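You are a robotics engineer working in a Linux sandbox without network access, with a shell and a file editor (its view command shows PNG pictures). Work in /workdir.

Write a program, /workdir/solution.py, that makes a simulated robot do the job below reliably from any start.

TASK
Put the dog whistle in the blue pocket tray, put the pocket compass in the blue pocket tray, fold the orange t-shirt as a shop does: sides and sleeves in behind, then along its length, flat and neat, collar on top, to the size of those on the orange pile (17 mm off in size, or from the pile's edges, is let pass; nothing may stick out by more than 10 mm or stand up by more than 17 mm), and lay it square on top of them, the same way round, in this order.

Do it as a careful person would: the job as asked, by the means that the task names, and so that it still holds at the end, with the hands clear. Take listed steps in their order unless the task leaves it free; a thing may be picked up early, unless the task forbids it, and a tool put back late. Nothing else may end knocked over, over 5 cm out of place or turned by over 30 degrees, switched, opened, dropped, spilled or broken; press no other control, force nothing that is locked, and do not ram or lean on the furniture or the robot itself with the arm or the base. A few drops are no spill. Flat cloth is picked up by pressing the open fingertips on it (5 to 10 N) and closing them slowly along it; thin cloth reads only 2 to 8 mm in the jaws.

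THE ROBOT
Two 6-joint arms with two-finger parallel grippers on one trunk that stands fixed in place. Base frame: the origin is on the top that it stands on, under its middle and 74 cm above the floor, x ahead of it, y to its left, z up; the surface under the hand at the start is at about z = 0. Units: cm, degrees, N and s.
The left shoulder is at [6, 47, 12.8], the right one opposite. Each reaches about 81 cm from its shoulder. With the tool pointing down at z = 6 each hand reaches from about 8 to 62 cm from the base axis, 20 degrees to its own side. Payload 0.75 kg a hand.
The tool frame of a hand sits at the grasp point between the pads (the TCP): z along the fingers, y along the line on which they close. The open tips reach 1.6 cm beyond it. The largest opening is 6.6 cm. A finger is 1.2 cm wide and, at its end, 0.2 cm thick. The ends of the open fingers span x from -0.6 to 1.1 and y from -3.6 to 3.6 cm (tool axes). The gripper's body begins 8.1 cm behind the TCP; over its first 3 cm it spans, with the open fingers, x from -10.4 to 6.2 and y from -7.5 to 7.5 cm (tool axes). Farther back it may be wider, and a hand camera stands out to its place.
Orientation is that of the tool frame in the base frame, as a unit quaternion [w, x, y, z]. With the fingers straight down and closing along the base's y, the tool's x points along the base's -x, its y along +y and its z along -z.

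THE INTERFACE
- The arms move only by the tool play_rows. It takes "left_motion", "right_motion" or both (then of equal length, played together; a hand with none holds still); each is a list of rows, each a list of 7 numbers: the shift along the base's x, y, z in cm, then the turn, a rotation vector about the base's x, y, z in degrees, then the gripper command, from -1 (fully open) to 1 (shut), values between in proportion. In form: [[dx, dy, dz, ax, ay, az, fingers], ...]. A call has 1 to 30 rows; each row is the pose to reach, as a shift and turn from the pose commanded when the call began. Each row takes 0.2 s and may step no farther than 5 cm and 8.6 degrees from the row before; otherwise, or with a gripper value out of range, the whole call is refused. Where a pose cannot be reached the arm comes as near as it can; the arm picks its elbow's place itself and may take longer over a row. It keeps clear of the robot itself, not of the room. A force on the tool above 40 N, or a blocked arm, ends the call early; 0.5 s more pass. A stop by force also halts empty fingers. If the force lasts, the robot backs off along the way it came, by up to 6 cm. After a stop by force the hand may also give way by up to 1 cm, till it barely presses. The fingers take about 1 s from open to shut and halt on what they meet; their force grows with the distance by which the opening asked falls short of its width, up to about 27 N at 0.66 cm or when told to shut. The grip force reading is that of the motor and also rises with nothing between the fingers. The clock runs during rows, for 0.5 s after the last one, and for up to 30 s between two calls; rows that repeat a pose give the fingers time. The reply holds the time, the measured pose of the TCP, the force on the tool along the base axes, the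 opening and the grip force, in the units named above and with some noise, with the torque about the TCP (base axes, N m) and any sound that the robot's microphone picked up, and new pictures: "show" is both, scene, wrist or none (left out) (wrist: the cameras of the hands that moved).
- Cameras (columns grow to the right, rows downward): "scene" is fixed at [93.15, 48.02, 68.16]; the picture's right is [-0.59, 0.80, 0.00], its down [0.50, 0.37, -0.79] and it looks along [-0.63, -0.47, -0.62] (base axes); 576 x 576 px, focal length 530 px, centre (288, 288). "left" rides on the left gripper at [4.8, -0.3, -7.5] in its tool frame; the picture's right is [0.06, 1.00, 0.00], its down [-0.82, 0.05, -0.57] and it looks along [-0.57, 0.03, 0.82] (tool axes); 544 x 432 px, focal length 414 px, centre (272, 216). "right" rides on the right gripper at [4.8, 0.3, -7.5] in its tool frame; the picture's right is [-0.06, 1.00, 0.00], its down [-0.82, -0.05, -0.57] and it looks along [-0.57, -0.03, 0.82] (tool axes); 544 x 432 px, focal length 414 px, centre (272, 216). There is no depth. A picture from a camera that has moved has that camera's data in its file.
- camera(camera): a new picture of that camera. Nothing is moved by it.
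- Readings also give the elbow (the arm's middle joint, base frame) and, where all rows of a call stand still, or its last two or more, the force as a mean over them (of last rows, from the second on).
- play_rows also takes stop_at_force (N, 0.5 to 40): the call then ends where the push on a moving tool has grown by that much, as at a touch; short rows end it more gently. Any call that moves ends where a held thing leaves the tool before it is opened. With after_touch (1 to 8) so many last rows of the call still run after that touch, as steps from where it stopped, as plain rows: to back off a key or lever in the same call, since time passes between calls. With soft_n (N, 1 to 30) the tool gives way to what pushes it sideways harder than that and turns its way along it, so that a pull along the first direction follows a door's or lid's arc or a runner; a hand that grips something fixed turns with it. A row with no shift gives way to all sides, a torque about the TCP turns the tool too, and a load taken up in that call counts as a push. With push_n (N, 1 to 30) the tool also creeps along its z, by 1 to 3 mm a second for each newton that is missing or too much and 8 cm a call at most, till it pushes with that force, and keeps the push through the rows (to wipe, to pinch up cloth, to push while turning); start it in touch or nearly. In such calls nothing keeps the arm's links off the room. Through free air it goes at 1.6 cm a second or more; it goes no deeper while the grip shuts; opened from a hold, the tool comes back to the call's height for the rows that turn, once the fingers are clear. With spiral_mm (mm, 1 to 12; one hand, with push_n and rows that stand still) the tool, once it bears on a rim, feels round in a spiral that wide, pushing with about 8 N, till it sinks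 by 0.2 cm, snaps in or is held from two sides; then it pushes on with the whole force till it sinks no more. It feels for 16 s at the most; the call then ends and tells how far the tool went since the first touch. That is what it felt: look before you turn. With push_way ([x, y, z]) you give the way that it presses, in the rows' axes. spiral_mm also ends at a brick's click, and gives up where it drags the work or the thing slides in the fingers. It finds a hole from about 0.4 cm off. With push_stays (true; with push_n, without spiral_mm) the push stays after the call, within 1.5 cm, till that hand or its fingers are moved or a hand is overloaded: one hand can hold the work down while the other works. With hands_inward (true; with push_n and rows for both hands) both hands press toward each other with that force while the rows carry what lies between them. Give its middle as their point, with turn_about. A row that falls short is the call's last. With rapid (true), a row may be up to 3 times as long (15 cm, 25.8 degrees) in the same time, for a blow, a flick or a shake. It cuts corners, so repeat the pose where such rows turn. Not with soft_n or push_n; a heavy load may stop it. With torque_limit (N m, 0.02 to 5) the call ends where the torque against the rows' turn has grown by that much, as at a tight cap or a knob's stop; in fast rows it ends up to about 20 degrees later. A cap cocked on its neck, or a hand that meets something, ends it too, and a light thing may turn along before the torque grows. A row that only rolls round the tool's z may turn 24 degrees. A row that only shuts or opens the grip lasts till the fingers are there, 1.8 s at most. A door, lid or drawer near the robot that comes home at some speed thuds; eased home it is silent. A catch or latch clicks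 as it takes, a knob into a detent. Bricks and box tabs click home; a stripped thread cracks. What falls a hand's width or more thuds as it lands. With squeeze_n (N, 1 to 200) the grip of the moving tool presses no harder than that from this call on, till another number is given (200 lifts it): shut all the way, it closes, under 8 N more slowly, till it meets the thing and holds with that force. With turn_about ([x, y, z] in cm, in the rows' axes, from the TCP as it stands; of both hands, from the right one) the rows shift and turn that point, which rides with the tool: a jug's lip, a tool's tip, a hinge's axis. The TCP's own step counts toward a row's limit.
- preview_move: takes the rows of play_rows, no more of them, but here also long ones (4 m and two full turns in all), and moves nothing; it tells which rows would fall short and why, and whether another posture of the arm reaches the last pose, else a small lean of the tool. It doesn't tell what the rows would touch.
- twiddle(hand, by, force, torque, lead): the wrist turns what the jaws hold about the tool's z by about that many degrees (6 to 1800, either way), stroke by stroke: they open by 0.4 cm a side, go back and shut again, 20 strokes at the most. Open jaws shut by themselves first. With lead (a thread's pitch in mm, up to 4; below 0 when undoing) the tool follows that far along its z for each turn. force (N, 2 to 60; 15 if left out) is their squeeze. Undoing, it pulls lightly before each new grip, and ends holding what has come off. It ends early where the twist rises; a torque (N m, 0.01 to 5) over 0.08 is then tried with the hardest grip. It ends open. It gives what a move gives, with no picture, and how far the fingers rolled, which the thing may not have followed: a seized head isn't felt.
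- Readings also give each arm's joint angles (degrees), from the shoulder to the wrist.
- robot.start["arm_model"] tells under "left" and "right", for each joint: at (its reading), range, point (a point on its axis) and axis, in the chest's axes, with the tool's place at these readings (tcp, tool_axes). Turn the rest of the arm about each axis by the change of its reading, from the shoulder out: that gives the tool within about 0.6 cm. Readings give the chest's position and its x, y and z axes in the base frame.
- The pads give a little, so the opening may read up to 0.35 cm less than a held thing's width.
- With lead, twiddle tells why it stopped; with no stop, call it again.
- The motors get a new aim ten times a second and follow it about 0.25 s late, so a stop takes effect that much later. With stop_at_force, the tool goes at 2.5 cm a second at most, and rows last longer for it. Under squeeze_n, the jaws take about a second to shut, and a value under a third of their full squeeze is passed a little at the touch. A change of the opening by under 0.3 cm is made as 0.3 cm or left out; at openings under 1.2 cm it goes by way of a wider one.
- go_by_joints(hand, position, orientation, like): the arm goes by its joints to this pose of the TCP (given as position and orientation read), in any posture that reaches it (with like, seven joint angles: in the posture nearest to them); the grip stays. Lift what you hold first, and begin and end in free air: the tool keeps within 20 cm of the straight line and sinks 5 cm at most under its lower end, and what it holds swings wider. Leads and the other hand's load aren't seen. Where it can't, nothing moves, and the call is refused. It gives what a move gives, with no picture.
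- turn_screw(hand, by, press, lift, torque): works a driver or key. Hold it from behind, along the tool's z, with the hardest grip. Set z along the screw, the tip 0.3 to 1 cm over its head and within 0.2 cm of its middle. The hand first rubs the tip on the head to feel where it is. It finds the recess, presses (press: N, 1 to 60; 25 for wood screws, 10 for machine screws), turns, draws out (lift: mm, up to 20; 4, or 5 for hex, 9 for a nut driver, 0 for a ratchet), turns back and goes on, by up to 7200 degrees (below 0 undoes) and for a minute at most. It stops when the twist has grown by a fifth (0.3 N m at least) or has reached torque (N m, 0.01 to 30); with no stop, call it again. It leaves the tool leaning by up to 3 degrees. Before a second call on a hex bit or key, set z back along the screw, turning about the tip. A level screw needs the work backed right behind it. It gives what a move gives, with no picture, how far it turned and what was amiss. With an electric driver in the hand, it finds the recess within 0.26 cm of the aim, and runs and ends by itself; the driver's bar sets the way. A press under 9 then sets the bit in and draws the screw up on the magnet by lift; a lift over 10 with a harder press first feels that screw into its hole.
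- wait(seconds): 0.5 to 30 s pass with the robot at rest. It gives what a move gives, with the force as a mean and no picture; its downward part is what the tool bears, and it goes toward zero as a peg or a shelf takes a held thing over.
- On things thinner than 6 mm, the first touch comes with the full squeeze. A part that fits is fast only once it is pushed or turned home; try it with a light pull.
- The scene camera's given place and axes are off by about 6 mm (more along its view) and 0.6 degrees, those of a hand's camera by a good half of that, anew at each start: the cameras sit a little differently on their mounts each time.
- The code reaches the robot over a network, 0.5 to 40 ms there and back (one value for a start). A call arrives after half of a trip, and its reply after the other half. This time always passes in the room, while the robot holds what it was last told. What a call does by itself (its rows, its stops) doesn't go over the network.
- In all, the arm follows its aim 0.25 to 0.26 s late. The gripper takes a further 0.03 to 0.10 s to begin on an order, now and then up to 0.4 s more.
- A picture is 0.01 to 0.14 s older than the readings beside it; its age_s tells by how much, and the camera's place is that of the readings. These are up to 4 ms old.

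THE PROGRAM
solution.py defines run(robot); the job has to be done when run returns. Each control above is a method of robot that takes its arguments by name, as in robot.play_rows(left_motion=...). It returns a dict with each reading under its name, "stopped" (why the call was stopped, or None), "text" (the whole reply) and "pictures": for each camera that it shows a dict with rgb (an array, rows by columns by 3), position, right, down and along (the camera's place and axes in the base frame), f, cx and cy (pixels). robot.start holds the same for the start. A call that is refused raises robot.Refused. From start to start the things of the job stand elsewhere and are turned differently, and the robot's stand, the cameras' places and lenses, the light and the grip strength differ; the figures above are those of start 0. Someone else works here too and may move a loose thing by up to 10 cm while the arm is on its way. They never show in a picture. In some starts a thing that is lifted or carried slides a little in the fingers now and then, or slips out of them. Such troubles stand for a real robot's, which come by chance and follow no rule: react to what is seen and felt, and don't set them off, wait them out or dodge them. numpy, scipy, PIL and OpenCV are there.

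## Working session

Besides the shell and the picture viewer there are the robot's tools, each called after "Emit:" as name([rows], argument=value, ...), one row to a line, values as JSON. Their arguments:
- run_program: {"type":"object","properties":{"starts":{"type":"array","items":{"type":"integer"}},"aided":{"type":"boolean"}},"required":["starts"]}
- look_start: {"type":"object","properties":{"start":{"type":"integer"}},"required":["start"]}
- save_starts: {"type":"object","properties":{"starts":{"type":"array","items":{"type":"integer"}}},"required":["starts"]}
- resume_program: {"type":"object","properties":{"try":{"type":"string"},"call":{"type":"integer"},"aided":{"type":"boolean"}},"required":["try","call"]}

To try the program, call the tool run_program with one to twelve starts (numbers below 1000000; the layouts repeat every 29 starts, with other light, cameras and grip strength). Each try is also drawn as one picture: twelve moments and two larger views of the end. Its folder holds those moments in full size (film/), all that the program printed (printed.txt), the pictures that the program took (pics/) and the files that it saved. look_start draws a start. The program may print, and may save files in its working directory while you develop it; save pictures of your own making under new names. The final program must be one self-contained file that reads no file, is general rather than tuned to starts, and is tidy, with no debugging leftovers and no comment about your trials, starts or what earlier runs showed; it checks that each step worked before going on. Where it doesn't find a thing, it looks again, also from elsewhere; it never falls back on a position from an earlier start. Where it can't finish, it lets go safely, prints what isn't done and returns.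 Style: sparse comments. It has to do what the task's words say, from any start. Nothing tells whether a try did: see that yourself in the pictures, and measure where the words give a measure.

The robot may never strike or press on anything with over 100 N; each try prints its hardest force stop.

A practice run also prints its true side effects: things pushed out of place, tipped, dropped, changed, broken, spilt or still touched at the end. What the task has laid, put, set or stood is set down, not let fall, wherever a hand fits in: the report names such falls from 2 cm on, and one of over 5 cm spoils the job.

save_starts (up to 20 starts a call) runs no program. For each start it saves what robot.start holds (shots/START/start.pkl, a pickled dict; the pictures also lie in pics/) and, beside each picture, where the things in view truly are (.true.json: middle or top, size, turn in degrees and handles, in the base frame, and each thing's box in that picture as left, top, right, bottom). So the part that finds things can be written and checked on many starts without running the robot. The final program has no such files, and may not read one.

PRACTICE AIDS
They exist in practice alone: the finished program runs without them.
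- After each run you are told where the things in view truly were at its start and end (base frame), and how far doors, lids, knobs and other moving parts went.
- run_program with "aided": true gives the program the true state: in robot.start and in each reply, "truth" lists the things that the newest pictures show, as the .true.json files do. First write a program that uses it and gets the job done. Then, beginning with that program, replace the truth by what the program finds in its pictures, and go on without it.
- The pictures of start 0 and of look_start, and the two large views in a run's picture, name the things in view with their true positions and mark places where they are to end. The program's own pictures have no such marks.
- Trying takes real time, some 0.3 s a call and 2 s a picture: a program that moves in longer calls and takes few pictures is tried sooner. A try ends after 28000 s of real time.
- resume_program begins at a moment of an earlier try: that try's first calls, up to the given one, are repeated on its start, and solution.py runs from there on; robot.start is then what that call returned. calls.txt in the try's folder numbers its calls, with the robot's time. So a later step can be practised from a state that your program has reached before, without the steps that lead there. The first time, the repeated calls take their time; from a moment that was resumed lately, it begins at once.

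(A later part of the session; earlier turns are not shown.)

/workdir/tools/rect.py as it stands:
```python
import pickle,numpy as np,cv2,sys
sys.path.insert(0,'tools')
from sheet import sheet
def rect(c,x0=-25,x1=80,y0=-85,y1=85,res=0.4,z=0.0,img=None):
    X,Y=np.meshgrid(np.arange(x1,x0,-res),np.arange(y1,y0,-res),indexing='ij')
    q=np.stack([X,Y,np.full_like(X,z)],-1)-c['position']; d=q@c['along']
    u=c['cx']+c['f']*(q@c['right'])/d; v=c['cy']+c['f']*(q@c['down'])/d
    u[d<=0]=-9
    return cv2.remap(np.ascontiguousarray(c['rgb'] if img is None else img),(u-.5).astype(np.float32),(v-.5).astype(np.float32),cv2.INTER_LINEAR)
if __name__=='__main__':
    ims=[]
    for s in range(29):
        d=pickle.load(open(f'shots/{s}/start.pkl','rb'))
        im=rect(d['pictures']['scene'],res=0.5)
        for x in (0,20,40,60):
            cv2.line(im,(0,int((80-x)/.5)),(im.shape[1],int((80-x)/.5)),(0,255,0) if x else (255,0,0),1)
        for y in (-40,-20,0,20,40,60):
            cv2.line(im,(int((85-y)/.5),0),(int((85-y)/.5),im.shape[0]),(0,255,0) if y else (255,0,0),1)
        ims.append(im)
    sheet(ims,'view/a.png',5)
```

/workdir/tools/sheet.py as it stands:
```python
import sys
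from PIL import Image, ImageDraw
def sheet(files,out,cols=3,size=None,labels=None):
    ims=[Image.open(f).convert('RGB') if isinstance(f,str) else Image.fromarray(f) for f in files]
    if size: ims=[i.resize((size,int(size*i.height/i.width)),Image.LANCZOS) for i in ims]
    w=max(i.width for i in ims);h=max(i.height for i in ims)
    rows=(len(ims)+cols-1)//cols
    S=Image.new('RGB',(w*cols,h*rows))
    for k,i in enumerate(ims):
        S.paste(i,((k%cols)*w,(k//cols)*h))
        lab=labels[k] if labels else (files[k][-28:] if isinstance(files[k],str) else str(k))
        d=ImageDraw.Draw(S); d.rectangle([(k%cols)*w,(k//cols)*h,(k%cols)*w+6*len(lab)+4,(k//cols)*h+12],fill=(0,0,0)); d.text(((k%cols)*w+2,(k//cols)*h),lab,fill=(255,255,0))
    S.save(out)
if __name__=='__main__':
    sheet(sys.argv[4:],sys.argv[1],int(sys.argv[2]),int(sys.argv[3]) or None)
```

View /workdir/view/a.png

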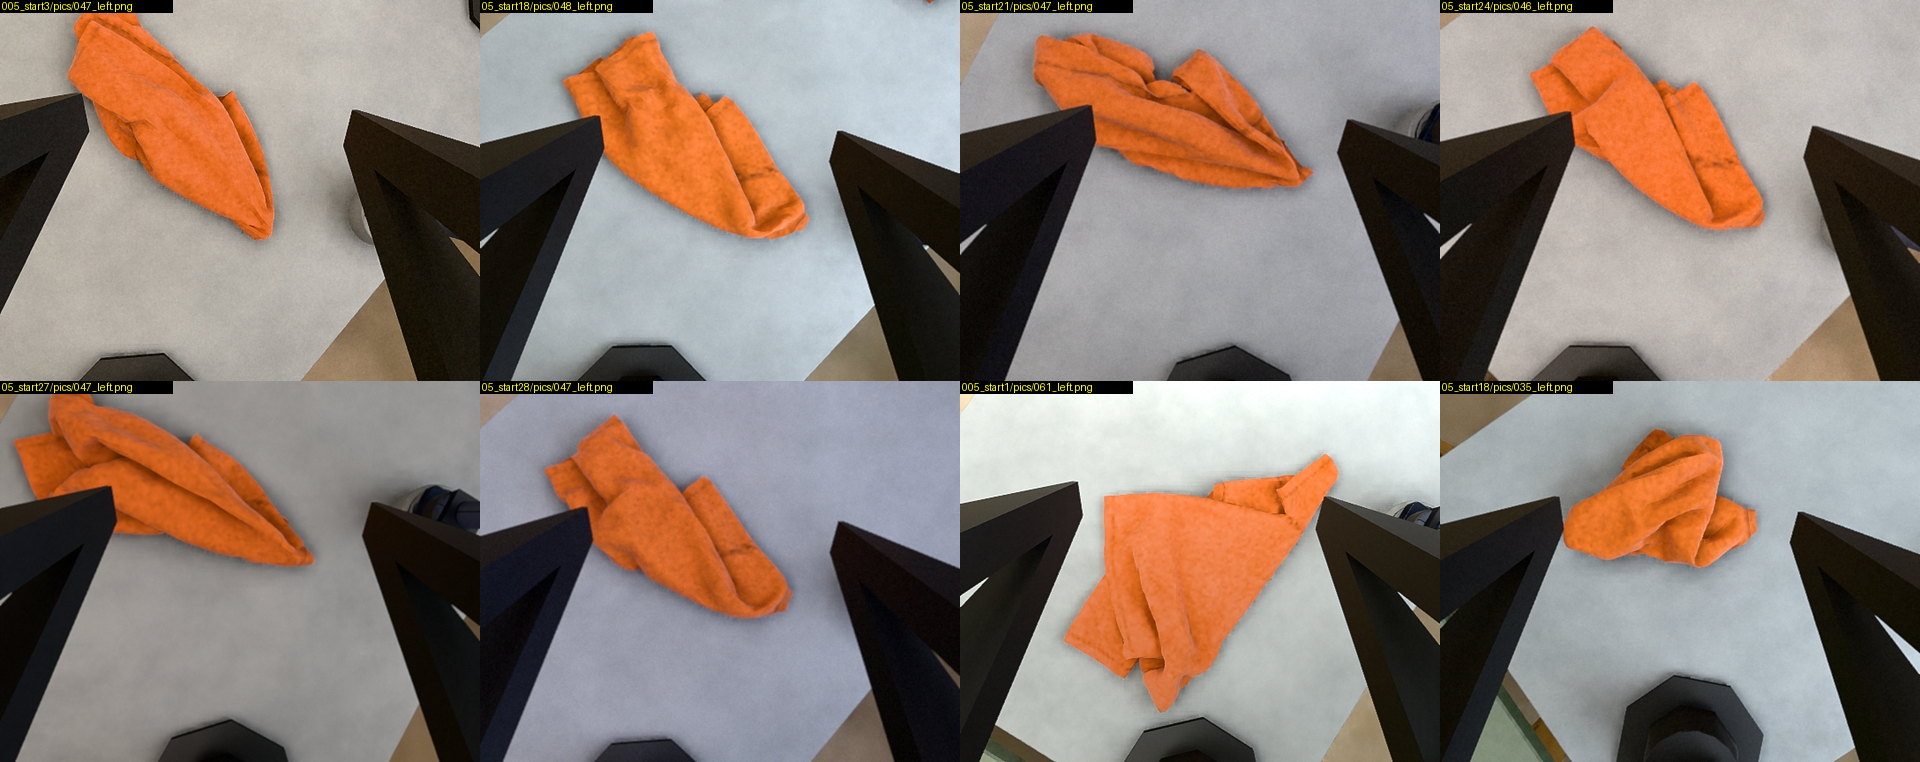

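```bash
cd /workdir
cat > tools/heap.py <<'E'
import pickle,json,numpy as np,cv2,sys
sys.path.insert(0,'tools')
from sheet import sheet
from rect import rect
def proj(c,P):
    q=np.array(P)-c['position']; z=q@c['along']
    return np.array([c['cx']+c['f']*(q@c['right'])/z,c['cy']+c['f']*(q@c['down'])/z]).T
ims=[]
for s in (6,15,13,23,20,17):
    d=pickle.load(open(f'shots/{s}/start.pkl','rb'));c=d['pictures']['scene']
    t=[t for t in json.load(open(f'shots/{s}/pics/000_scene.true.json'))['things'] if t['name']=='orange t-shirt'][0]
    b=t['box'];m=(b[0]+b[2])//2,(b[1]+b[3])//2; r=max(b[2]-b[0],b[3]-b[1])//2+8
    k=520/(2*r)
    im=cv2.warpAffine(c['rgb'],np.array([[k,0,-(m[0]-r)*k],[0,k,-(m[1]-r)*k]]),(520,520),flags=cv2.INTER_CUBIC)
    for n,p in zip(('H0','H1','S2','S3','N'),t['own_corners']+[t['neck']]):
        u=(proj(c,p)-np.array(m)+r)*k; cv2.circle(im,tuple(u.astype(int)),3,(0,0,255),-1); cv2.putText(im,n,tuple(u.astype(int)+4),0,.5,(0,0,255))
    ims.append(im)
for s in (18,24,27):
    S=pickle.load(open(f'runs/005_start{s}/shots.pkl','rb'))
    ims.append([x for x in S if x[0]=='left'][1][2]['rgb'])
sheet(ims,'view/a.png',3)
E
python3 tools/heap.py
```

```text
(no output)
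```

View /workdir/view/a.png

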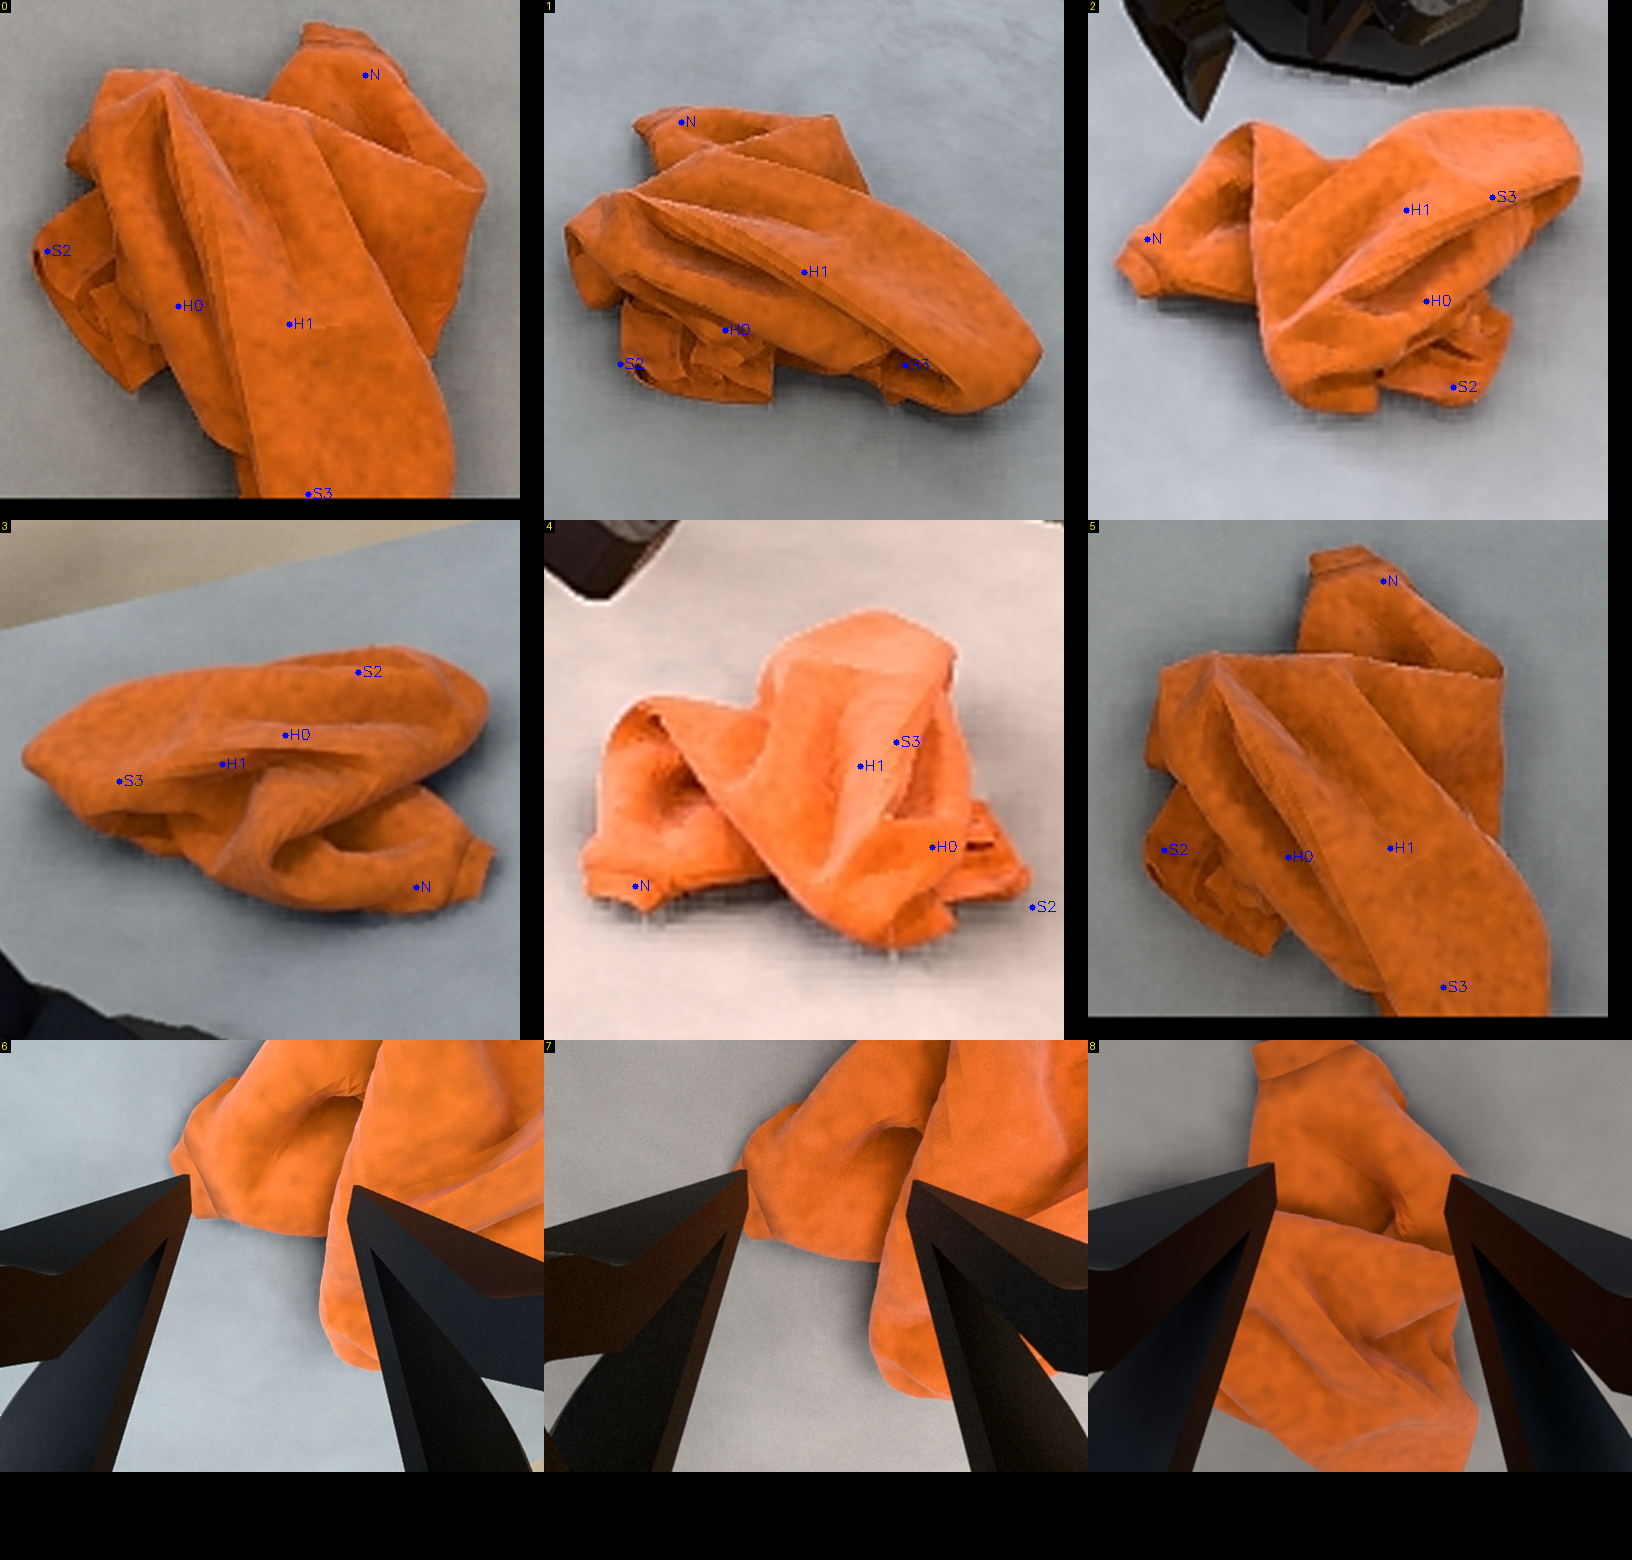

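```bash
cd /workdir; cat > tools/tex.py <<'E'
import pickle,json,numpy as np,cv2,sys
sys.path.insert(0,'tools')
from sheet import sheet
from rect import rect
ims=[]
def enh(im):
    g=np.log(cv2.cvtColor(im,cv2.COLOR_RGB2GRAY).astype(np.float32)+10)
    d=cv2.GaussianBlur(g,(0,0),1.5)-cv2.GaussianBlur(g,(0,0),12)
    return np.repeat(np.clip(128+d*3000,0,255).astype(np.uint8)[...,None],3,2)
S=pickle.load(open(f'runs/005_start24/shots.pkl','rb'))
L=[x for x in S if x[0]=='left']; Sc=[x for x in S if x[0]=='scene'];R=[x for x in S if x[0]=='right']
for x in (L[0],L[-1],Sc[0],R[0],R[4],R[5]):
    ims.append(enh(rect(x[2],0,70,-45,45,0.15)))
sheet(ims,'view/a.png',3)
E
python3 tools/tex.py
```

```text
(no output)
```

View /workdir/view/a.png

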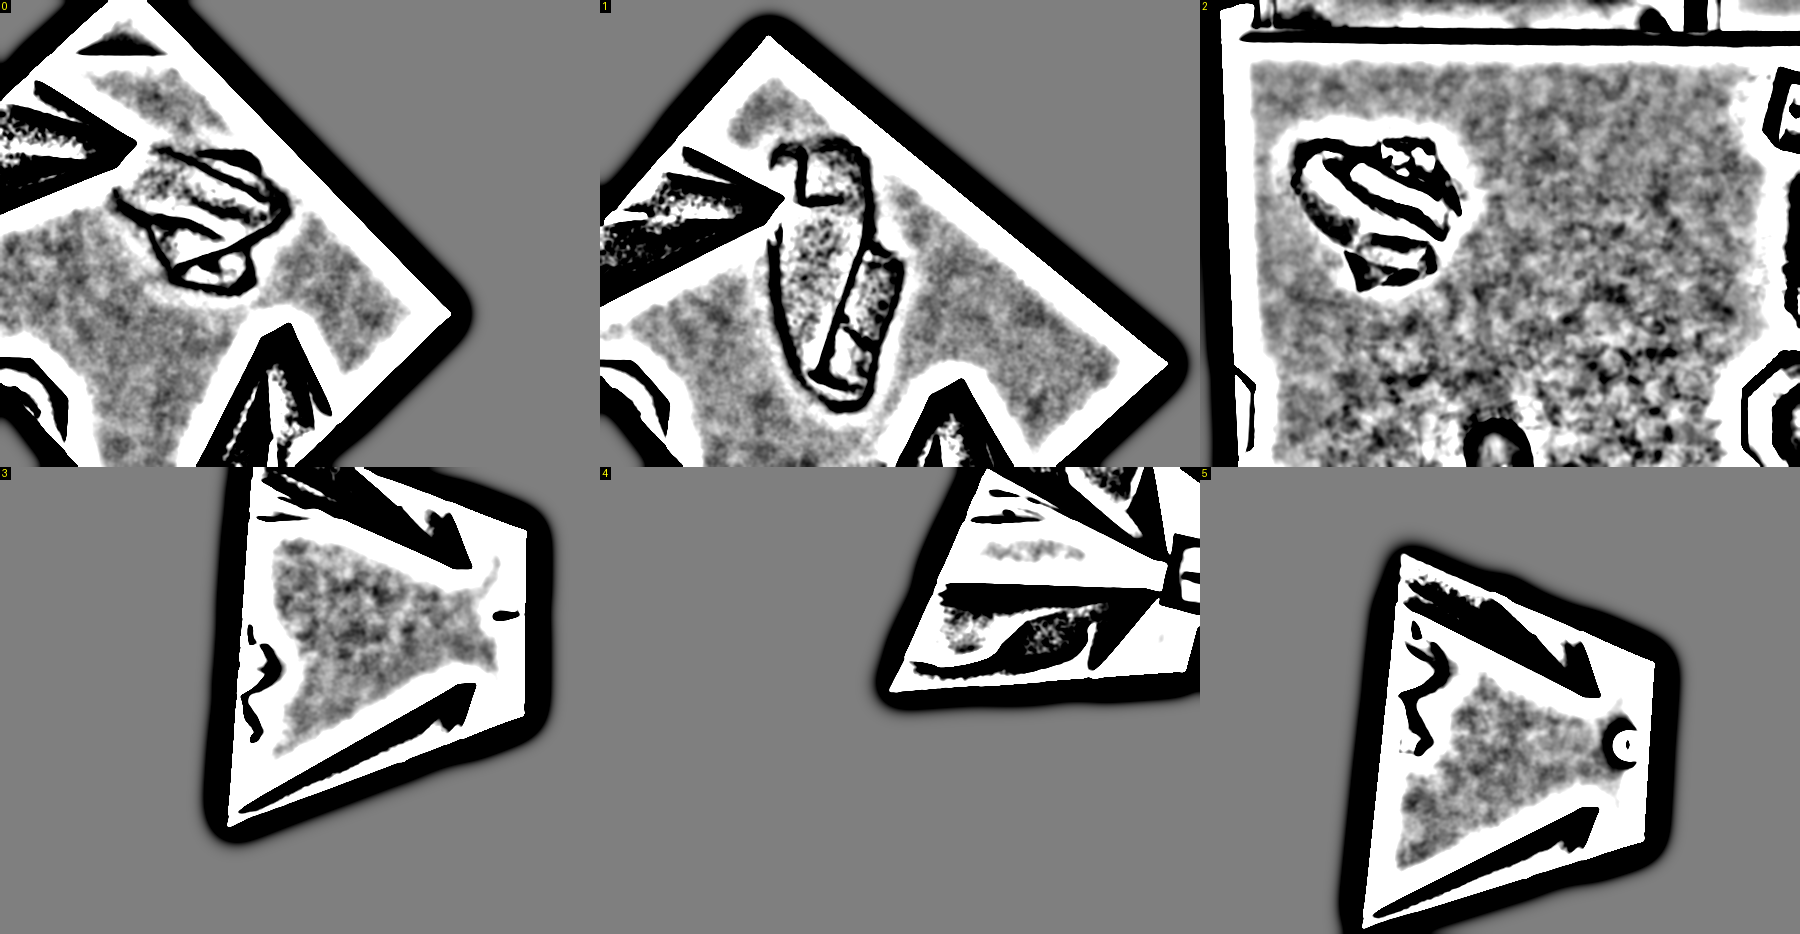

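```bash
cd /workdir
cat > dev/core.py <<'E'
from dataclasses import dataclass, replace

import cv2
import numpy as np
from scipy import ndimage, optimize
from scipy.spatial import cKDTree
from scipy.spatial.transform import Rotation as Rot

HANDS = ("left", "right")
SHOULDER = {"left": np.array([6.0, 47.0, 12.8]), "right": np.array([6.0, -47.0, 12.8])}
UP = np.array([0.0, 0.0, 1.0])
OPEN = 6.6


def vec(*v):
    return np.array(v, float)


def norm(v):
    return float(np.linalg.norm(v))


def unit(v):
    return np.asarray(v, float) / (norm(v) + 1e-12)


def heading(v):
    return float(np.degrees(np.arctan2(v[1], v[0])))


def along(deg):
    return vec(np.cos(np.radians(deg)), np.sin(np.radians(deg)))


def left_of(v):
    return vec(-v[1], v[0])


def wrap(a, period=360.0):
    return (a + period / 2) % period - period / 2


def at(p, z):
    return vec(p[0], p[1], z)


def bearing(hand, p):
    return heading(np.asarray(p)[:2] - SHOULDER[hand][:2])


@dataclass(frozen=True)
class Pose:
    """Fingers down with the camera facing `yaw`, then the tips leant by the vector `lean` (degrees)."""
    p: np.ndarray
    yaw: float
    lean: np.ndarray
    gap: float

    def rot(self):
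        tilt = Rot.from_rotvec([self.lean[1], -self.lean[0], 0], degrees=True)
        return tilt * Rot.from_euler("yz", [180, self.yaw], degrees=True)

    def but(self, **changes):
        return replace(self, **changes)

    def to(self, p, z=None):
        return replace(self, p=np.asarray(p, float) if z is None else at(p, z))

    def up(self, dz):
        return self.to(self.p + dz * UP)

    def blend(self, other, t):
        return Pose(*(a + (b - a) * t for a, b in zip((self.p, self.yaw, self.lean, self.gap),
                                                      (other.p, other.yaw, other.lean, other.gap))))


def pose_from(hand, p, rot, gap):
    z = rot.apply(UP)
    lean = unit(z[:2]) * np.degrees(np.arccos(np.clip(-z[2], -1, 1)))
    yaw = heading((Rot.from_rotvec([-lean[1], lean[0], 0], degrees=True) * rot).apply(vec(-1, 0, 0)))
    b = bearing(hand, p - 20 * z)
    return Pose(np.asarray(p, float), b + wrap(yaw - b), lean, gap)


def joints(hand, pose):
    """Shoulder-to-wrist distance and the five joint angles after the waist."""
    axes = pose.rot().as_matrix()
    z = axes[:, 2]
    w = pose.p - 20.0 * z - SHOULDER[hand]
    d, out = norm(w), unit(at(w, 0))
    upper = np.arctan2(w @ out, w[2]) - np.arccos(np.clip((d * d + 36.4) / (61.2 * d), -1, 1))
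    fore = unit(w - 30.6 * (np.sin(upper) * out + np.cos(upper) * UP))
    side, hinge = vec(-out[1], out[0], 0), unit(np.cross(fore, z))
    shoulder = np.degrees(upper) - 11.2
    return (d, shoulder, np.degrees(np.arctan2(fore @ out, fore[2])) - shoulder,
            np.degrees(np.arctan2(np.cross(side, hinge) @ fore, side @ hinge)),
            np.degrees(np.arccos(np.clip(fore @ z, -1, 1))),
            np.degrees(np.arctan2(np.cross(hinge, axes[:, 1]) @ z, hinge @ axes[:, 1])))


def strain(hand, pose):
    """Zero or less where the arm takes the pose with some room to spare."""
    d, shoulder, elbow, twist, bend, roll = joints(hand, pose)
    return max(4 * (d - 58.5), shoulder - 64, -95 - shoulder, elbow - 160, abs(twist) - 85,
               bend - 116, 12 - bend, abs(roll) - 166)


def eased(hand, pose, most=80.0):
    """The pose with the least further lean, outward or inward, that the arm can take."""
    if strain(hand, pose) <= 0:
        return pose
    out = along(bearing(hand, pose.p))
    best = (np.inf, pose)
    for extra in sorted(np.arange(-40, most, 2.0), key=abs):
        tried = pose.but(lean=pose.lean + extra * out)
        s = strain(hand, tried)
        if s <= 0:
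            return tried
        best = min(best, (s, tried), key=lambda b: b[0])
    return best[1]


def facing(hand, p, yaw=None, gap=OPEN, lean=(0.0, 0.0), period=360.0):
    b = bearing(hand, p)
    return eased(hand, Pose(np.asarray(p, float), b if yaw is None else b + wrap(yaw - b, period), vec(*lean), gap))


class Arms:
    def __init__(self, robot):
        self.robot = robot
        self.last = robot.start
        self.aim = {h: self.read(h, min(OPEN, self.gap(h))) for h in HANDS}

    def gap(self, hand):
        return self.last[hand + "_grip_width"]

    def force(self, hand):
        return vec(*self.last[hand + "_force"])

    def read(self, hand, gap=0.0):
        w, x, y, z = self.last[hand + "_orientation"]
        return pose_from(hand, vec(*self.last[hand + "_position"]), Rot.from_quat([x, y, z, w]), gap)

    def play(self, rows, **options):
        motions = {}
        for h, poses in rows.items():
            start, back = self.aim[h], self.aim[h].rot().inv()
            motions[h + "_motion"] = [[*map(float, q.p - start.p), *map(float, (q.rot() * back).as_rotvec(degrees=True)),
                                       float(np.clip(1 - 2 * q.gap / OPEN, -1, 1))] for q in poses]
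        self.last = self.robot.play_rows(**motions, **options)
        short = self.last["stopped"] or "out of reach" in self.last["text"]
        for h, poses in rows.items():
            if short:
                self.aim[h] = self.read(h, poses[-1].gap)
            elif "push_n" in options:
                self.aim[h] = poses[-1].to(self.read(h).p)
            else:
                self.aim[h] = poses[-1]
        return not short

    def rows(self, legs, step, turn):
        hands = [h for h in HANDS if any(h in leg for leg in legs)]
        now = {h: self.aim[h] for h in hands}
        rows = {h: [] for h in hands}
        for leg in legs:
            goal = {h: leg.get(h, now[h]) for h in hands}
            pace = leg.get("step", step)
            n = leg.get("rows", 1)
            while True:
                part = {h: [now[h]] + [now[h].blend(goal[h], i / n) for i in range(1, n + 1)] for h in hands}
                for h in hands:
                    extra = np.array([(eased(h, q).lean - q.lean) for q in part[h]])
                    extra[[0, -1]] = 0
                    part[h] = [q.but(lean=q.lean + e) for q, e in zip(part[h], extra)]
                over = max(max(norm(b.p - a.p) / pace, np.degrees((b.rot() * a.rot().inv()).magnitude()) / turn)
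                           for h in hands for a, b in zip(part[h], part[h][1:]))
                if over <= 1 or n > 90:
                    break
                n = max(n + 1, int(np.ceil(n * over)) if n == 1 else n + 1)
            for h in hands:
                rows[h] += part[h][1:]
                now[h] = goal[h]
        return rows

    def move(self, *legs, fast=False, **options):
        """Each leg maps hands to poses; "rows" and "step" in it slow it down."""
        rows = self.rows(legs, *((9.0, 20.0) if fast else (4.9, 8.5)))
        if fast:
            options["rapid"] = True
        count = len(next(iter(rows.values())))
        return all(self.play({h: r[i:i + 30] for h, r in rows.items()}, **options) for i in range(0, count, 30))

    def picture(self, camera):
        return self.robot.camera(camera=camera)["pictures"][camera]


LENS = vec(4.8, 0, -7.5)
SIGHT = unit(vec(-0.57, 0, 0.82))


def view_pose(hand, target, distance, near, tilt=(0, 10, 20, 30), aim_up=3.0):
    """A pose from which the hand's camera looks at target, as steeply and as close to `near` as can be."""
    best = (np.inf, None)
    b = bearing(hand, target)
    own = Rot.from_rotvec([0, aim_up, 0], degrees=True).apply(SIGHT)
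    for slant in tilt:
        for side in (0,) if slant == 0 else (-40, 0, 40):
            ray = at(np.sin(np.radians(slant)) * along(b + side), -np.cos(np.radians(slant)))
            base = Rot.align_vectors([ray], [own])[0]
            for spin in range(0, 360, 15):
                rot = Rot.from_rotvec(spin * ray, degrees=True) * base
                pose = pose_from(hand, at(target, 0) - distance * ray - rot.apply(LENS), rot, OPEN)
                cost = 20 * max(0, strain(hand, pose)) + slant + 0.05 * abs(pose.yaw - near.yaw) + 0.2 * abs(joints(hand, pose)[3])
                best = min(best, (cost, pose), key=lambda c: c[0])
    return best[1]
E
cat > dev/dev.py <<'E'

import os, time, pickle
LOG = open("log.txt", "w") if os.path.exists("printed.txt") else None
START = int(os.getcwd().split("start")[-1].split("_")[0]) if "start" in os.getcwd() else -1
T0 = time.time()


def log(*a):
    print(*a, file=LOG, flush=True)


np.set_printoptions(precision=1, suppress=True)
_play, _picture = Arms.play, Arms.picture
SHOTS = []
TRACE = []


def play(self, rows, **options):
    want = {h: r[-1] for h, r in rows.items()}
    ok = _play(self, rows, **options)
    L = self.last
    TRACE.append({k: v for k, v in L.items() if k not in ("pictures", "arm_model", "truth")})
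    log(f" t={L['clock']} r={time.time()-T0:.0f} n={len(next(iter(rows.values())))} {'push' if 'push_n' in options else ''} " + " | ".join(
        f"{h[0]} p={self.read(h).p} e={self.read(h).p - want[h].p} F={self.force(h)} w={self.gap(h)}" for h in rows))
    if L["stopped"]: log("   STOP", L["stopped"][:200])
    for l in L["text"].split("\n"):
        if "out of reach" in l or "sound" in l: log("   ", l[:220])
    return ok


def picture(self, camera):
    r = self.robot.camera(camera=camera)
    pic = r["pictures"][camera]
    self.truth = r.get("truth")
    SHOTS.append(dict(cam=camera, state={k: v for k, v in self.last.items() if k not in ("pictures", "arm_model", "truth")}, pic=pic, truth=self.truth, ntrace=len(TRACE), tag=getattr(self, "tag", "")))
    pickle.dump(SHOTS[-1], open(f"shot{len(SHOTS)-1:03d}.pkl", "wb"))
    pickle.dump(TRACE, open("trace.pkl", "wb"))
    log(f"   shot {len(SHOTS)-1} {camera} {getattr(self, 'tag', '')}")
    return pic


Arms.play, Arms.picture = play, picture


def true_shirt(A, cam="scene"):
    A.picture(cam)
    t = [t for t in A.truth if t["name"] == "orange t-shirt"][0]
    log("   shirt", {k: t[k] for k in ("own_corners", "neck", "lies_open", "top_z")})
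    return np.array(t["own_corners"]), np.array(t["neck"]), np.array(t["centre"])


def truth(A, name):
    return [t for t in A.robot.start["truth"] if t["name"] == name]
E
cat > dev/e4.py <<'E'

REST = {'left': vec(28, 38, 24), 'right': vec(24, -30, 24)}


def pinch(A, spots, gap=4.0, push=6, z0=8, look=True):
    """spots: hand -> (point, closing direction)"""
    Q = {h: facing(h, at(s[0], 1.5), None if s[1] is None else s[1] - 90, gap, period=180) for h, s in spots.items()}
    A.move({h: q.up(z0) for h, q in Q.items()}, fast=True)
    A.tag = 'above'
    for h in spots: A.picture(h)
    A.move({h: q.up(2) for h, q in Q.items()}, {**{h: q.up(-0.6) for h, q in Q.items()}, 'rows': 2})
    A.move({h: A.aim[h] for h in Q}, {h: A.aim[h].but(gap=0) for h in Q}, push_n=push)


def survey(A, c, h='left'):
    A.tag = 'survey'
    A.move({h: view_pose(h, c, 62, A.aim[h])}, fast=True)
    A.picture(h)
    return true_shirt(A)


def lay2(A, yc, w, depth, x_end=14, yaws=None):
    def both(x, z, half=w / 2):
        return {h: facing(h, vec(x, yc + s * half, z), yaws[h] if yaws else A.aim[h].yaw, 0) for h, s in zip(HANDS, (1, -1))}
    x0 = min(x_end + depth + 8, 58)
    A.move({h: A.aim[h].up(10) for h in HANDS}, both(x0 - 10, depth - 4, w / 2 - 1), both(x0, depth + 4), {**both(x0, depth + 4), 'rows': 2})
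    A.tag = 'hang'
    true_shirt(A)
    end = both(x_end, 2.5)
    A.move(both(x0 - 8, depth * 0.62), both(x_end + 10, 8), end, {h: q.but(gap=3) for h, q in end.items()}, {h: q.but(gap=3).up(10) for h, q in end.items()})


def calib(A):
    rng = np.random.default_rng(START)
    for h in HANDS:
        s = 1 if h == 'left' else -1
        o = 'right' if h == 'left' else 'left'
        A.move({o: facing(o, vec(20, -s * 45, 35))}, fast=True)
        A.move({h: facing(h, vec(20, s * 45, 35))}, fast=True)
        A.picture('scene')
        for i in range(22):
            if i % 4 == 3:
                q = view_pose(h, vec(rng.uniform(25, 40), rng.uniform(-10, 10) + 8 * s), rng.uniform(50, 64), A.aim[h])
            else:
                p = vec(rng.uniform(15, 42), s * rng.uniform(-10, 20), rng.uniform(11, 22))
                q = facing(h, p, bearing(h, p) + rng.uniform(-100, 100))
            A.move({h: q}, fast=True)
            A.picture(h)
        A.move({h: facing(h, vec(20, s * 45, 35))}, fast=True)


def run(robot):
    A = Arms(robot)
    if START in (5, 10, 16, 26):
        return calib(A)
    A.move({'right': facing('right', REST['right'])}, fast=True)
    oc, neck, c = true_shirt(A)
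    # one hand: sleeve end, laid out along y
    u = unit(c[:2] - oc[2, :2])
    pinch(A, {'left': (oc[2, :2] + 0.7 * u, heading(u) + 90 * (START % 2))})
    q = A.aim['left']
    lay = [facing('left', p, q.yaw, 0) for p in (vec(32, 0, 54), vec(32, 8, 38), vec(32, 32, 12), vec(32, 44, 6))]
    A.move({'left': q.up(22)}, {'left': lay[0]}, *({'left': l} for l in lay[1:]))
    A.tag = 'bundle'
    oc, neck, c = survey(A, vec(32, 12), 'right')
    k = int(np.argmin(oc[:2, 1]))
    pinch(A, {'right': (oc[k, :2] + vec(0, 1.0), 90 * (START % 2))})
    lay2(A, 16, 49, 30, 22)
    A.move({'right': facing('right', REST['right'])}, fast=True)
    oc, neck, c = survey(A, vec(34, 16))
    # far sleeve with the near end of the held pair
    pair = (3, 2) if START in (1, 3, 24, 28) else (3, k)
    P = sorted((oc[i, :2] for i in pair), key=lambda p: p[1])
    if pair == (3, 2) and P[0][1] > 15: P = P
    spots = {h: (p + 1.2 * unit(c[:2] - p), heading(c[:2] - p) + 90 * (START % 2)) for h, p in zip(('right', 'left'), P)}
    pinch(A, spots)
    lay2(A, 12, 39 if pair == (3, 2) else 33, 38, 16)
    A.move({'right': facing('right', REST['right'])}, fast=True)
    oc, neck, c = survey(A, vec(34, 12))
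E
cat > tools/build.sh <<'E'
#!/bin/bash
cd /workdir; cat $(for f in "$@"; do echo dev/$f.py; done) > solution.py; python3 -c "import ast;ast.parse(open('solution.py').read())"; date
E
chmod +x tools/build.sh; tools/build.sh core dev e4
cat > tools/mock.py <<'E'
"""Kinematic stand-in for the robot: checks row limits and reach."""
import pickle, json, numpy as np, sys, runpy, time
from scipy.spatial.transform import Rotation as Rot
class Mock:
    class Refused(Exception): pass
    def __init__(s,k,G):
        s.start=pickle.load(open(f'/workdir/shots/{k}/start.pkl','rb')); s.G=G
        s.start['truth']=json.load(open(f'/workdir/shots/{k}/pics/000_scene.true.json'))['things']
        s.st={k:v for k,v in s.start.items() if k!='pictures'}
    def camera(s,camera): return {'pictures':{camera:s.start['pictures'][camera]},'truth':s.start['truth']}
    def play_rows(s,**kw):
        st=dict(s.st); st['text']='';k=3 if kw.get('rapid') else 1
        for h in('left','right'):
            m=kw.get(h+'_motion')
            if not m: continue
            assert len(m)<=30
            p0=np.array(st[h+'_position']);w,x,y,z=st[h+'_orientation'];r0=Rot.from_quat([x,y,z,w]);pp,rp=p0,r0
            for r in m:
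                p=p0+r[:3];R=Rot.from_rotvec(r[3:6],degrees=True)*r0
                assert np.linalg.norm(p-pp)<=5*k and np.degrees((R*rp.inv()).magnitude())<=8.6*k,(h,r)
                q=s.G['pose_from'](h,p,R,0); sn=s.G['strain'](h,q)
                if sn>5: print('   strain',h,round(sn),p,np.round(s.G['joints'](h,q)))
                pp,rp=p,R
            x,y,z,w=rp.as_quat(); st[h+'_position']=list(pp); st[h+'_orientation']=[w,x,y,z]; st[h+'_grip_width']=round(max(.3,3.3*(1-m[-1][6])),2); n=len(m)
        st['clock']=round(st['clock']+.2*n+.5,1); s.st=st; return st
if __name__=='__main__':
    import os; os.makedirs('/tmp/m/start%s'%sys.argv[1],exist_ok=True); os.chdir('/tmp/m/start%s'%sys.argv[1])
    G=runpy.run_path('/workdir/solution.py'); G['run'](Mock(int(sys.argv[1]),G))
E
time python3 tools/mock.py 1 | cut -c1-170; python3 tools/mock.py 5 | grep -c strain
```

```text
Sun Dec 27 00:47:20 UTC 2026
 t=1.1 r=0 n=3  r p=[ 24. -30.  24.] e=[0. 0. 0.] F=[0.1 0.2 0.4] w=6.6
   shot 0 scene 
   shirt {'own_corners': [[36.9, 14.5, 0.1], [33.6, 18.1, 2.2], [40.8, 9.6, 0.3], [36.5, 24.0, 0.1]], 'neck': [22.4, 9.5, 0.4], 'lies_open': 0.24, 'top_z': 6.3}
 t=2.2 r=0 n=3  l p=[40.3 10.1  9.5] e=[0. 0. 0.] F=[-0.5  0.7 -1.1] w=4.0
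   shot 1 left above
 t=3.5 r=0 n=4  l p=[40.3 10.1  0.9] e=[0. 0. 0.] F=[-0.5  0.7 -1.1] w=4.0
 t=4.4 r=0 n=2 push l p=[40.3 10.1  0.9] e=[0. 0. 0.] F=[-0.5  0.7 -1.1] w=0.3
 t=10.9 r=0 n=30  l p=[32. 40.  8.] e=[0. 0. 0.] F=[-0.5  0.7 -1.1] w=0.3
 t=11.6 r=0 n=1  l p=[32. 44.  6.] e=[0. 0. 0.] F=[-0.5  0.7 -1.1] w=0.3
 t=13.5 r=0 n=7  r p=[ 8.2  0.1 46. ] e=[0. 0. 0.] F=[0.1 0.2 0.4] w=6.6
   shot 2 right survey
   shot 3 scene survey
   shirt {'own_corners': [[36.9, 14.5, 0.1], [33.6, 18.1, 2.2], [40.8, 9.6, 0.3], [36.5, 24.0, 0.1]], 'neck': [22.4, 9.5, 0.4], 'lies_open': 0.24, 'top_z': 6.3}
 t=15.2 r=0 n=6  r p=[36.9 15.5  9.5] e=[0. 0. 0.] F=[0.1 0.2 0.4] w=4.0
   shot 4 right above
 t=16.5 r=0 n=4  r p=[36.9 15.5  0.9] e=[0. 0. 0.] F=[0.1 0.2 0.4] w=4.0
 t=17.4 r=0 n=2 push r p=[36.9 15.5  0.9] e=[0. 0. 0.] F=[0.1 0.2 0.4] w=0.3
 t=21.1 r=0 n=16  l p=[58.  40.5 34. ] e=[0. 0. 0.] F=[-0.5  0.7 -1.1] w=0.3 | r p=[58.  -8.5 34. ] e=[0. 0. 0.] F=[0.1 0.2 0.4] w=0.3
   shot 5 scene hang
   shirt {'own_corners': [[36.9, 14.5, 0.1], [33.6, 18.1, 2.2], [40.8, 9.6, 0.3], [36.5, 24.0, 0.1]], 'neck': [22.4, 9.5, 0.4], 'lies_open': 0.24, 'top_z': 6.3}
 t=25.0 r=0 n=17  l p=[22.  40.5 12.5] e=[0. 0. 0.] F=[-0.5  0.7 -1.1] w=3.0 | r p=[22.  -8.5 12.5] e=[0. 0. 0.] F=[0.1 0.2 0.4] w=3.0
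 t=26.1 r=0 n=3  r p=[ 24. -30.  24.] e=[0. 0. 0.] F=[0.1 0.2 0.4] w=6.6
 t=28.2 r=0 n=8  l p=[27.8 23.  52.3] e=[0. 0. 0.] F=[-0.5  0.7 -1.1] w=6.6
   shot 6 left survey
   shot 7 scene survey
   shirt {'own_corners': [[36.9, 14.5, 0.1], [33.6, 18.1, 2.2], [40.8, 9.6, 0.3], [36.5, 24.0, 0.1]], 'neck': [22.4, 9.5, 0.4], 'lies_open': 0.24, 'top_z': 6.3}
 t=31.1 r=1 n=12  l p=[36.  22.9  9.5] e=[0. 0. 0.] F=[-0.5  0.7 -1.1] w=4.0 | r p=[39.9 10.4  9.5] e=[0. 0. 0.] F=[0.1 0.2 0.4] w=4.0
   shot 8 right above
   shot 9 left above
 t=32.4 r=1 n=4  l p=[36.  22.9  0.9] e=[0. 0. 0.] F=[-0.5  0.7 -1.1] w=4.0 | r p=[39.9 10.4  0.9] e=[0. 0. 0.] F=[0.1 0.2 0.4] w=4.0
 t=33.3 r=1 n=2 push l p=[36.  22.9  0.9] e=[0. 0. 0.] F=[-0.5  0.7 -1.1] w=0.3 | r p=[39.9 10.4  0.9] e=[0. 0. 0.] F=[0.1 0.2 0.4] w=0.3
   strain right 6 [39.9 10.4 10.9] [ 60.  56.  26.  -0.  72. -79.]
 t=37.4 r=1 n=18  l p=[58.  31.5 42. ] e=[0. 0. 0.] F=[-0.5  0.7 -1.1] w=0.3 | r p=[58.  -7.5 42. ] e=[ 0. -0.  0.] F=[0.1 0.2 0.4] w=0.3
   shot 10 scene hang
   shirt {'own_corners': [[36.9, 14.5, 0.1], [33.6, 18.1, 2.2], [40.8, 9.6, 0.3], [36.5, 24.0, 0.1]], 'neck': [22.4, 9.5, 0.4], 'lies_open': 0.24, 'top_z': 6.3}
 t=41.7 r=1 n=19  l p=[16.  31.5 12.5] e=[0. 0. 0.] F=[-0.5  0.7 -1.1] w=3.0 | r p=[16.  -7.5 12.5] e=[ 0. -0.  0.] F=[0.1 0.2 0.4] w=3.0
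 t=43.2 r=1 n=5  r p=[ 24. -30.  24.] e=[0. 0. 0.] F=[0.1 0.2 0.4] w=6.6
 t=44.7 r=1 n=5  l p=[34.3 30.1 49.9] e=[0. 0. 0.] F=[-0.5  0.7 -1.1] w=6.6
   shot 11 left survey
   shot 12 scene survey
   shirt {'own_corners': [[36.9, 14.5, 0.1], [33.6, 18.1, 2.2], [40.8, 9.6, 0.3], [36.5, 24.0, 0.1]], 'neck': [22.4, 9.5, 0.4], 'lies_open': 0.24, 'top_z': 6.3}
0
real	0m1.644s
user	0m1.591s
sys	0m0.178s
```

```bash
cd /workdir; python3 - <<'E'
s=open('dev/core.py').read()
s=s.replace("""    return max(4 * (d - 58.5), shoulder - 64, -95 - shoulder, elbow - 160, abs(twist) - 85,
               bend - 116, 12 - bend, abs(roll) - 166)""","""    z = pose.rot().apply(UP)
    trunk = max(room - norm((pose.p - back * z)[:2]) for back, room in ((0, 8), (10, 15), (20, 11)))
    return max(4 * (d - 58.5), shoulder - 64, -95 - shoulder, elbow - 160, abs(twist) - 85,
               bend - 116, 12 - bend, abs(roll) - 166, 4 * trunk)""")
s=s.replace("goal = {h: leg.get(h, now[h]) for h in hands}","goal = {h: eased(h, leg[h]) if h in leg and strain(h, leg[h]) > 3 else leg.get(h, now[h]) for h in hands}")
open('dev/core.py','w').write(s)
E
tools/build.sh core dev e4; python3 tools/mock.py 1 | grep -E "strain|46|5[0-9]\.[0-9]\]" | cut -c1-120
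```

```text
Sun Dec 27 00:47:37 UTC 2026
 t=13.7 r=0 n=8  r p=[ 39.3 -13.5  46. ] e=[0. 0. 0.] F=[0.1 0.2 0.4] w=6.6
 t=29.2 r=1 n=8  l p=[27.8 23.  52.3] e=[0. 0. 0.] F=[-0.5  0.7 -1.1] w=6.6
```

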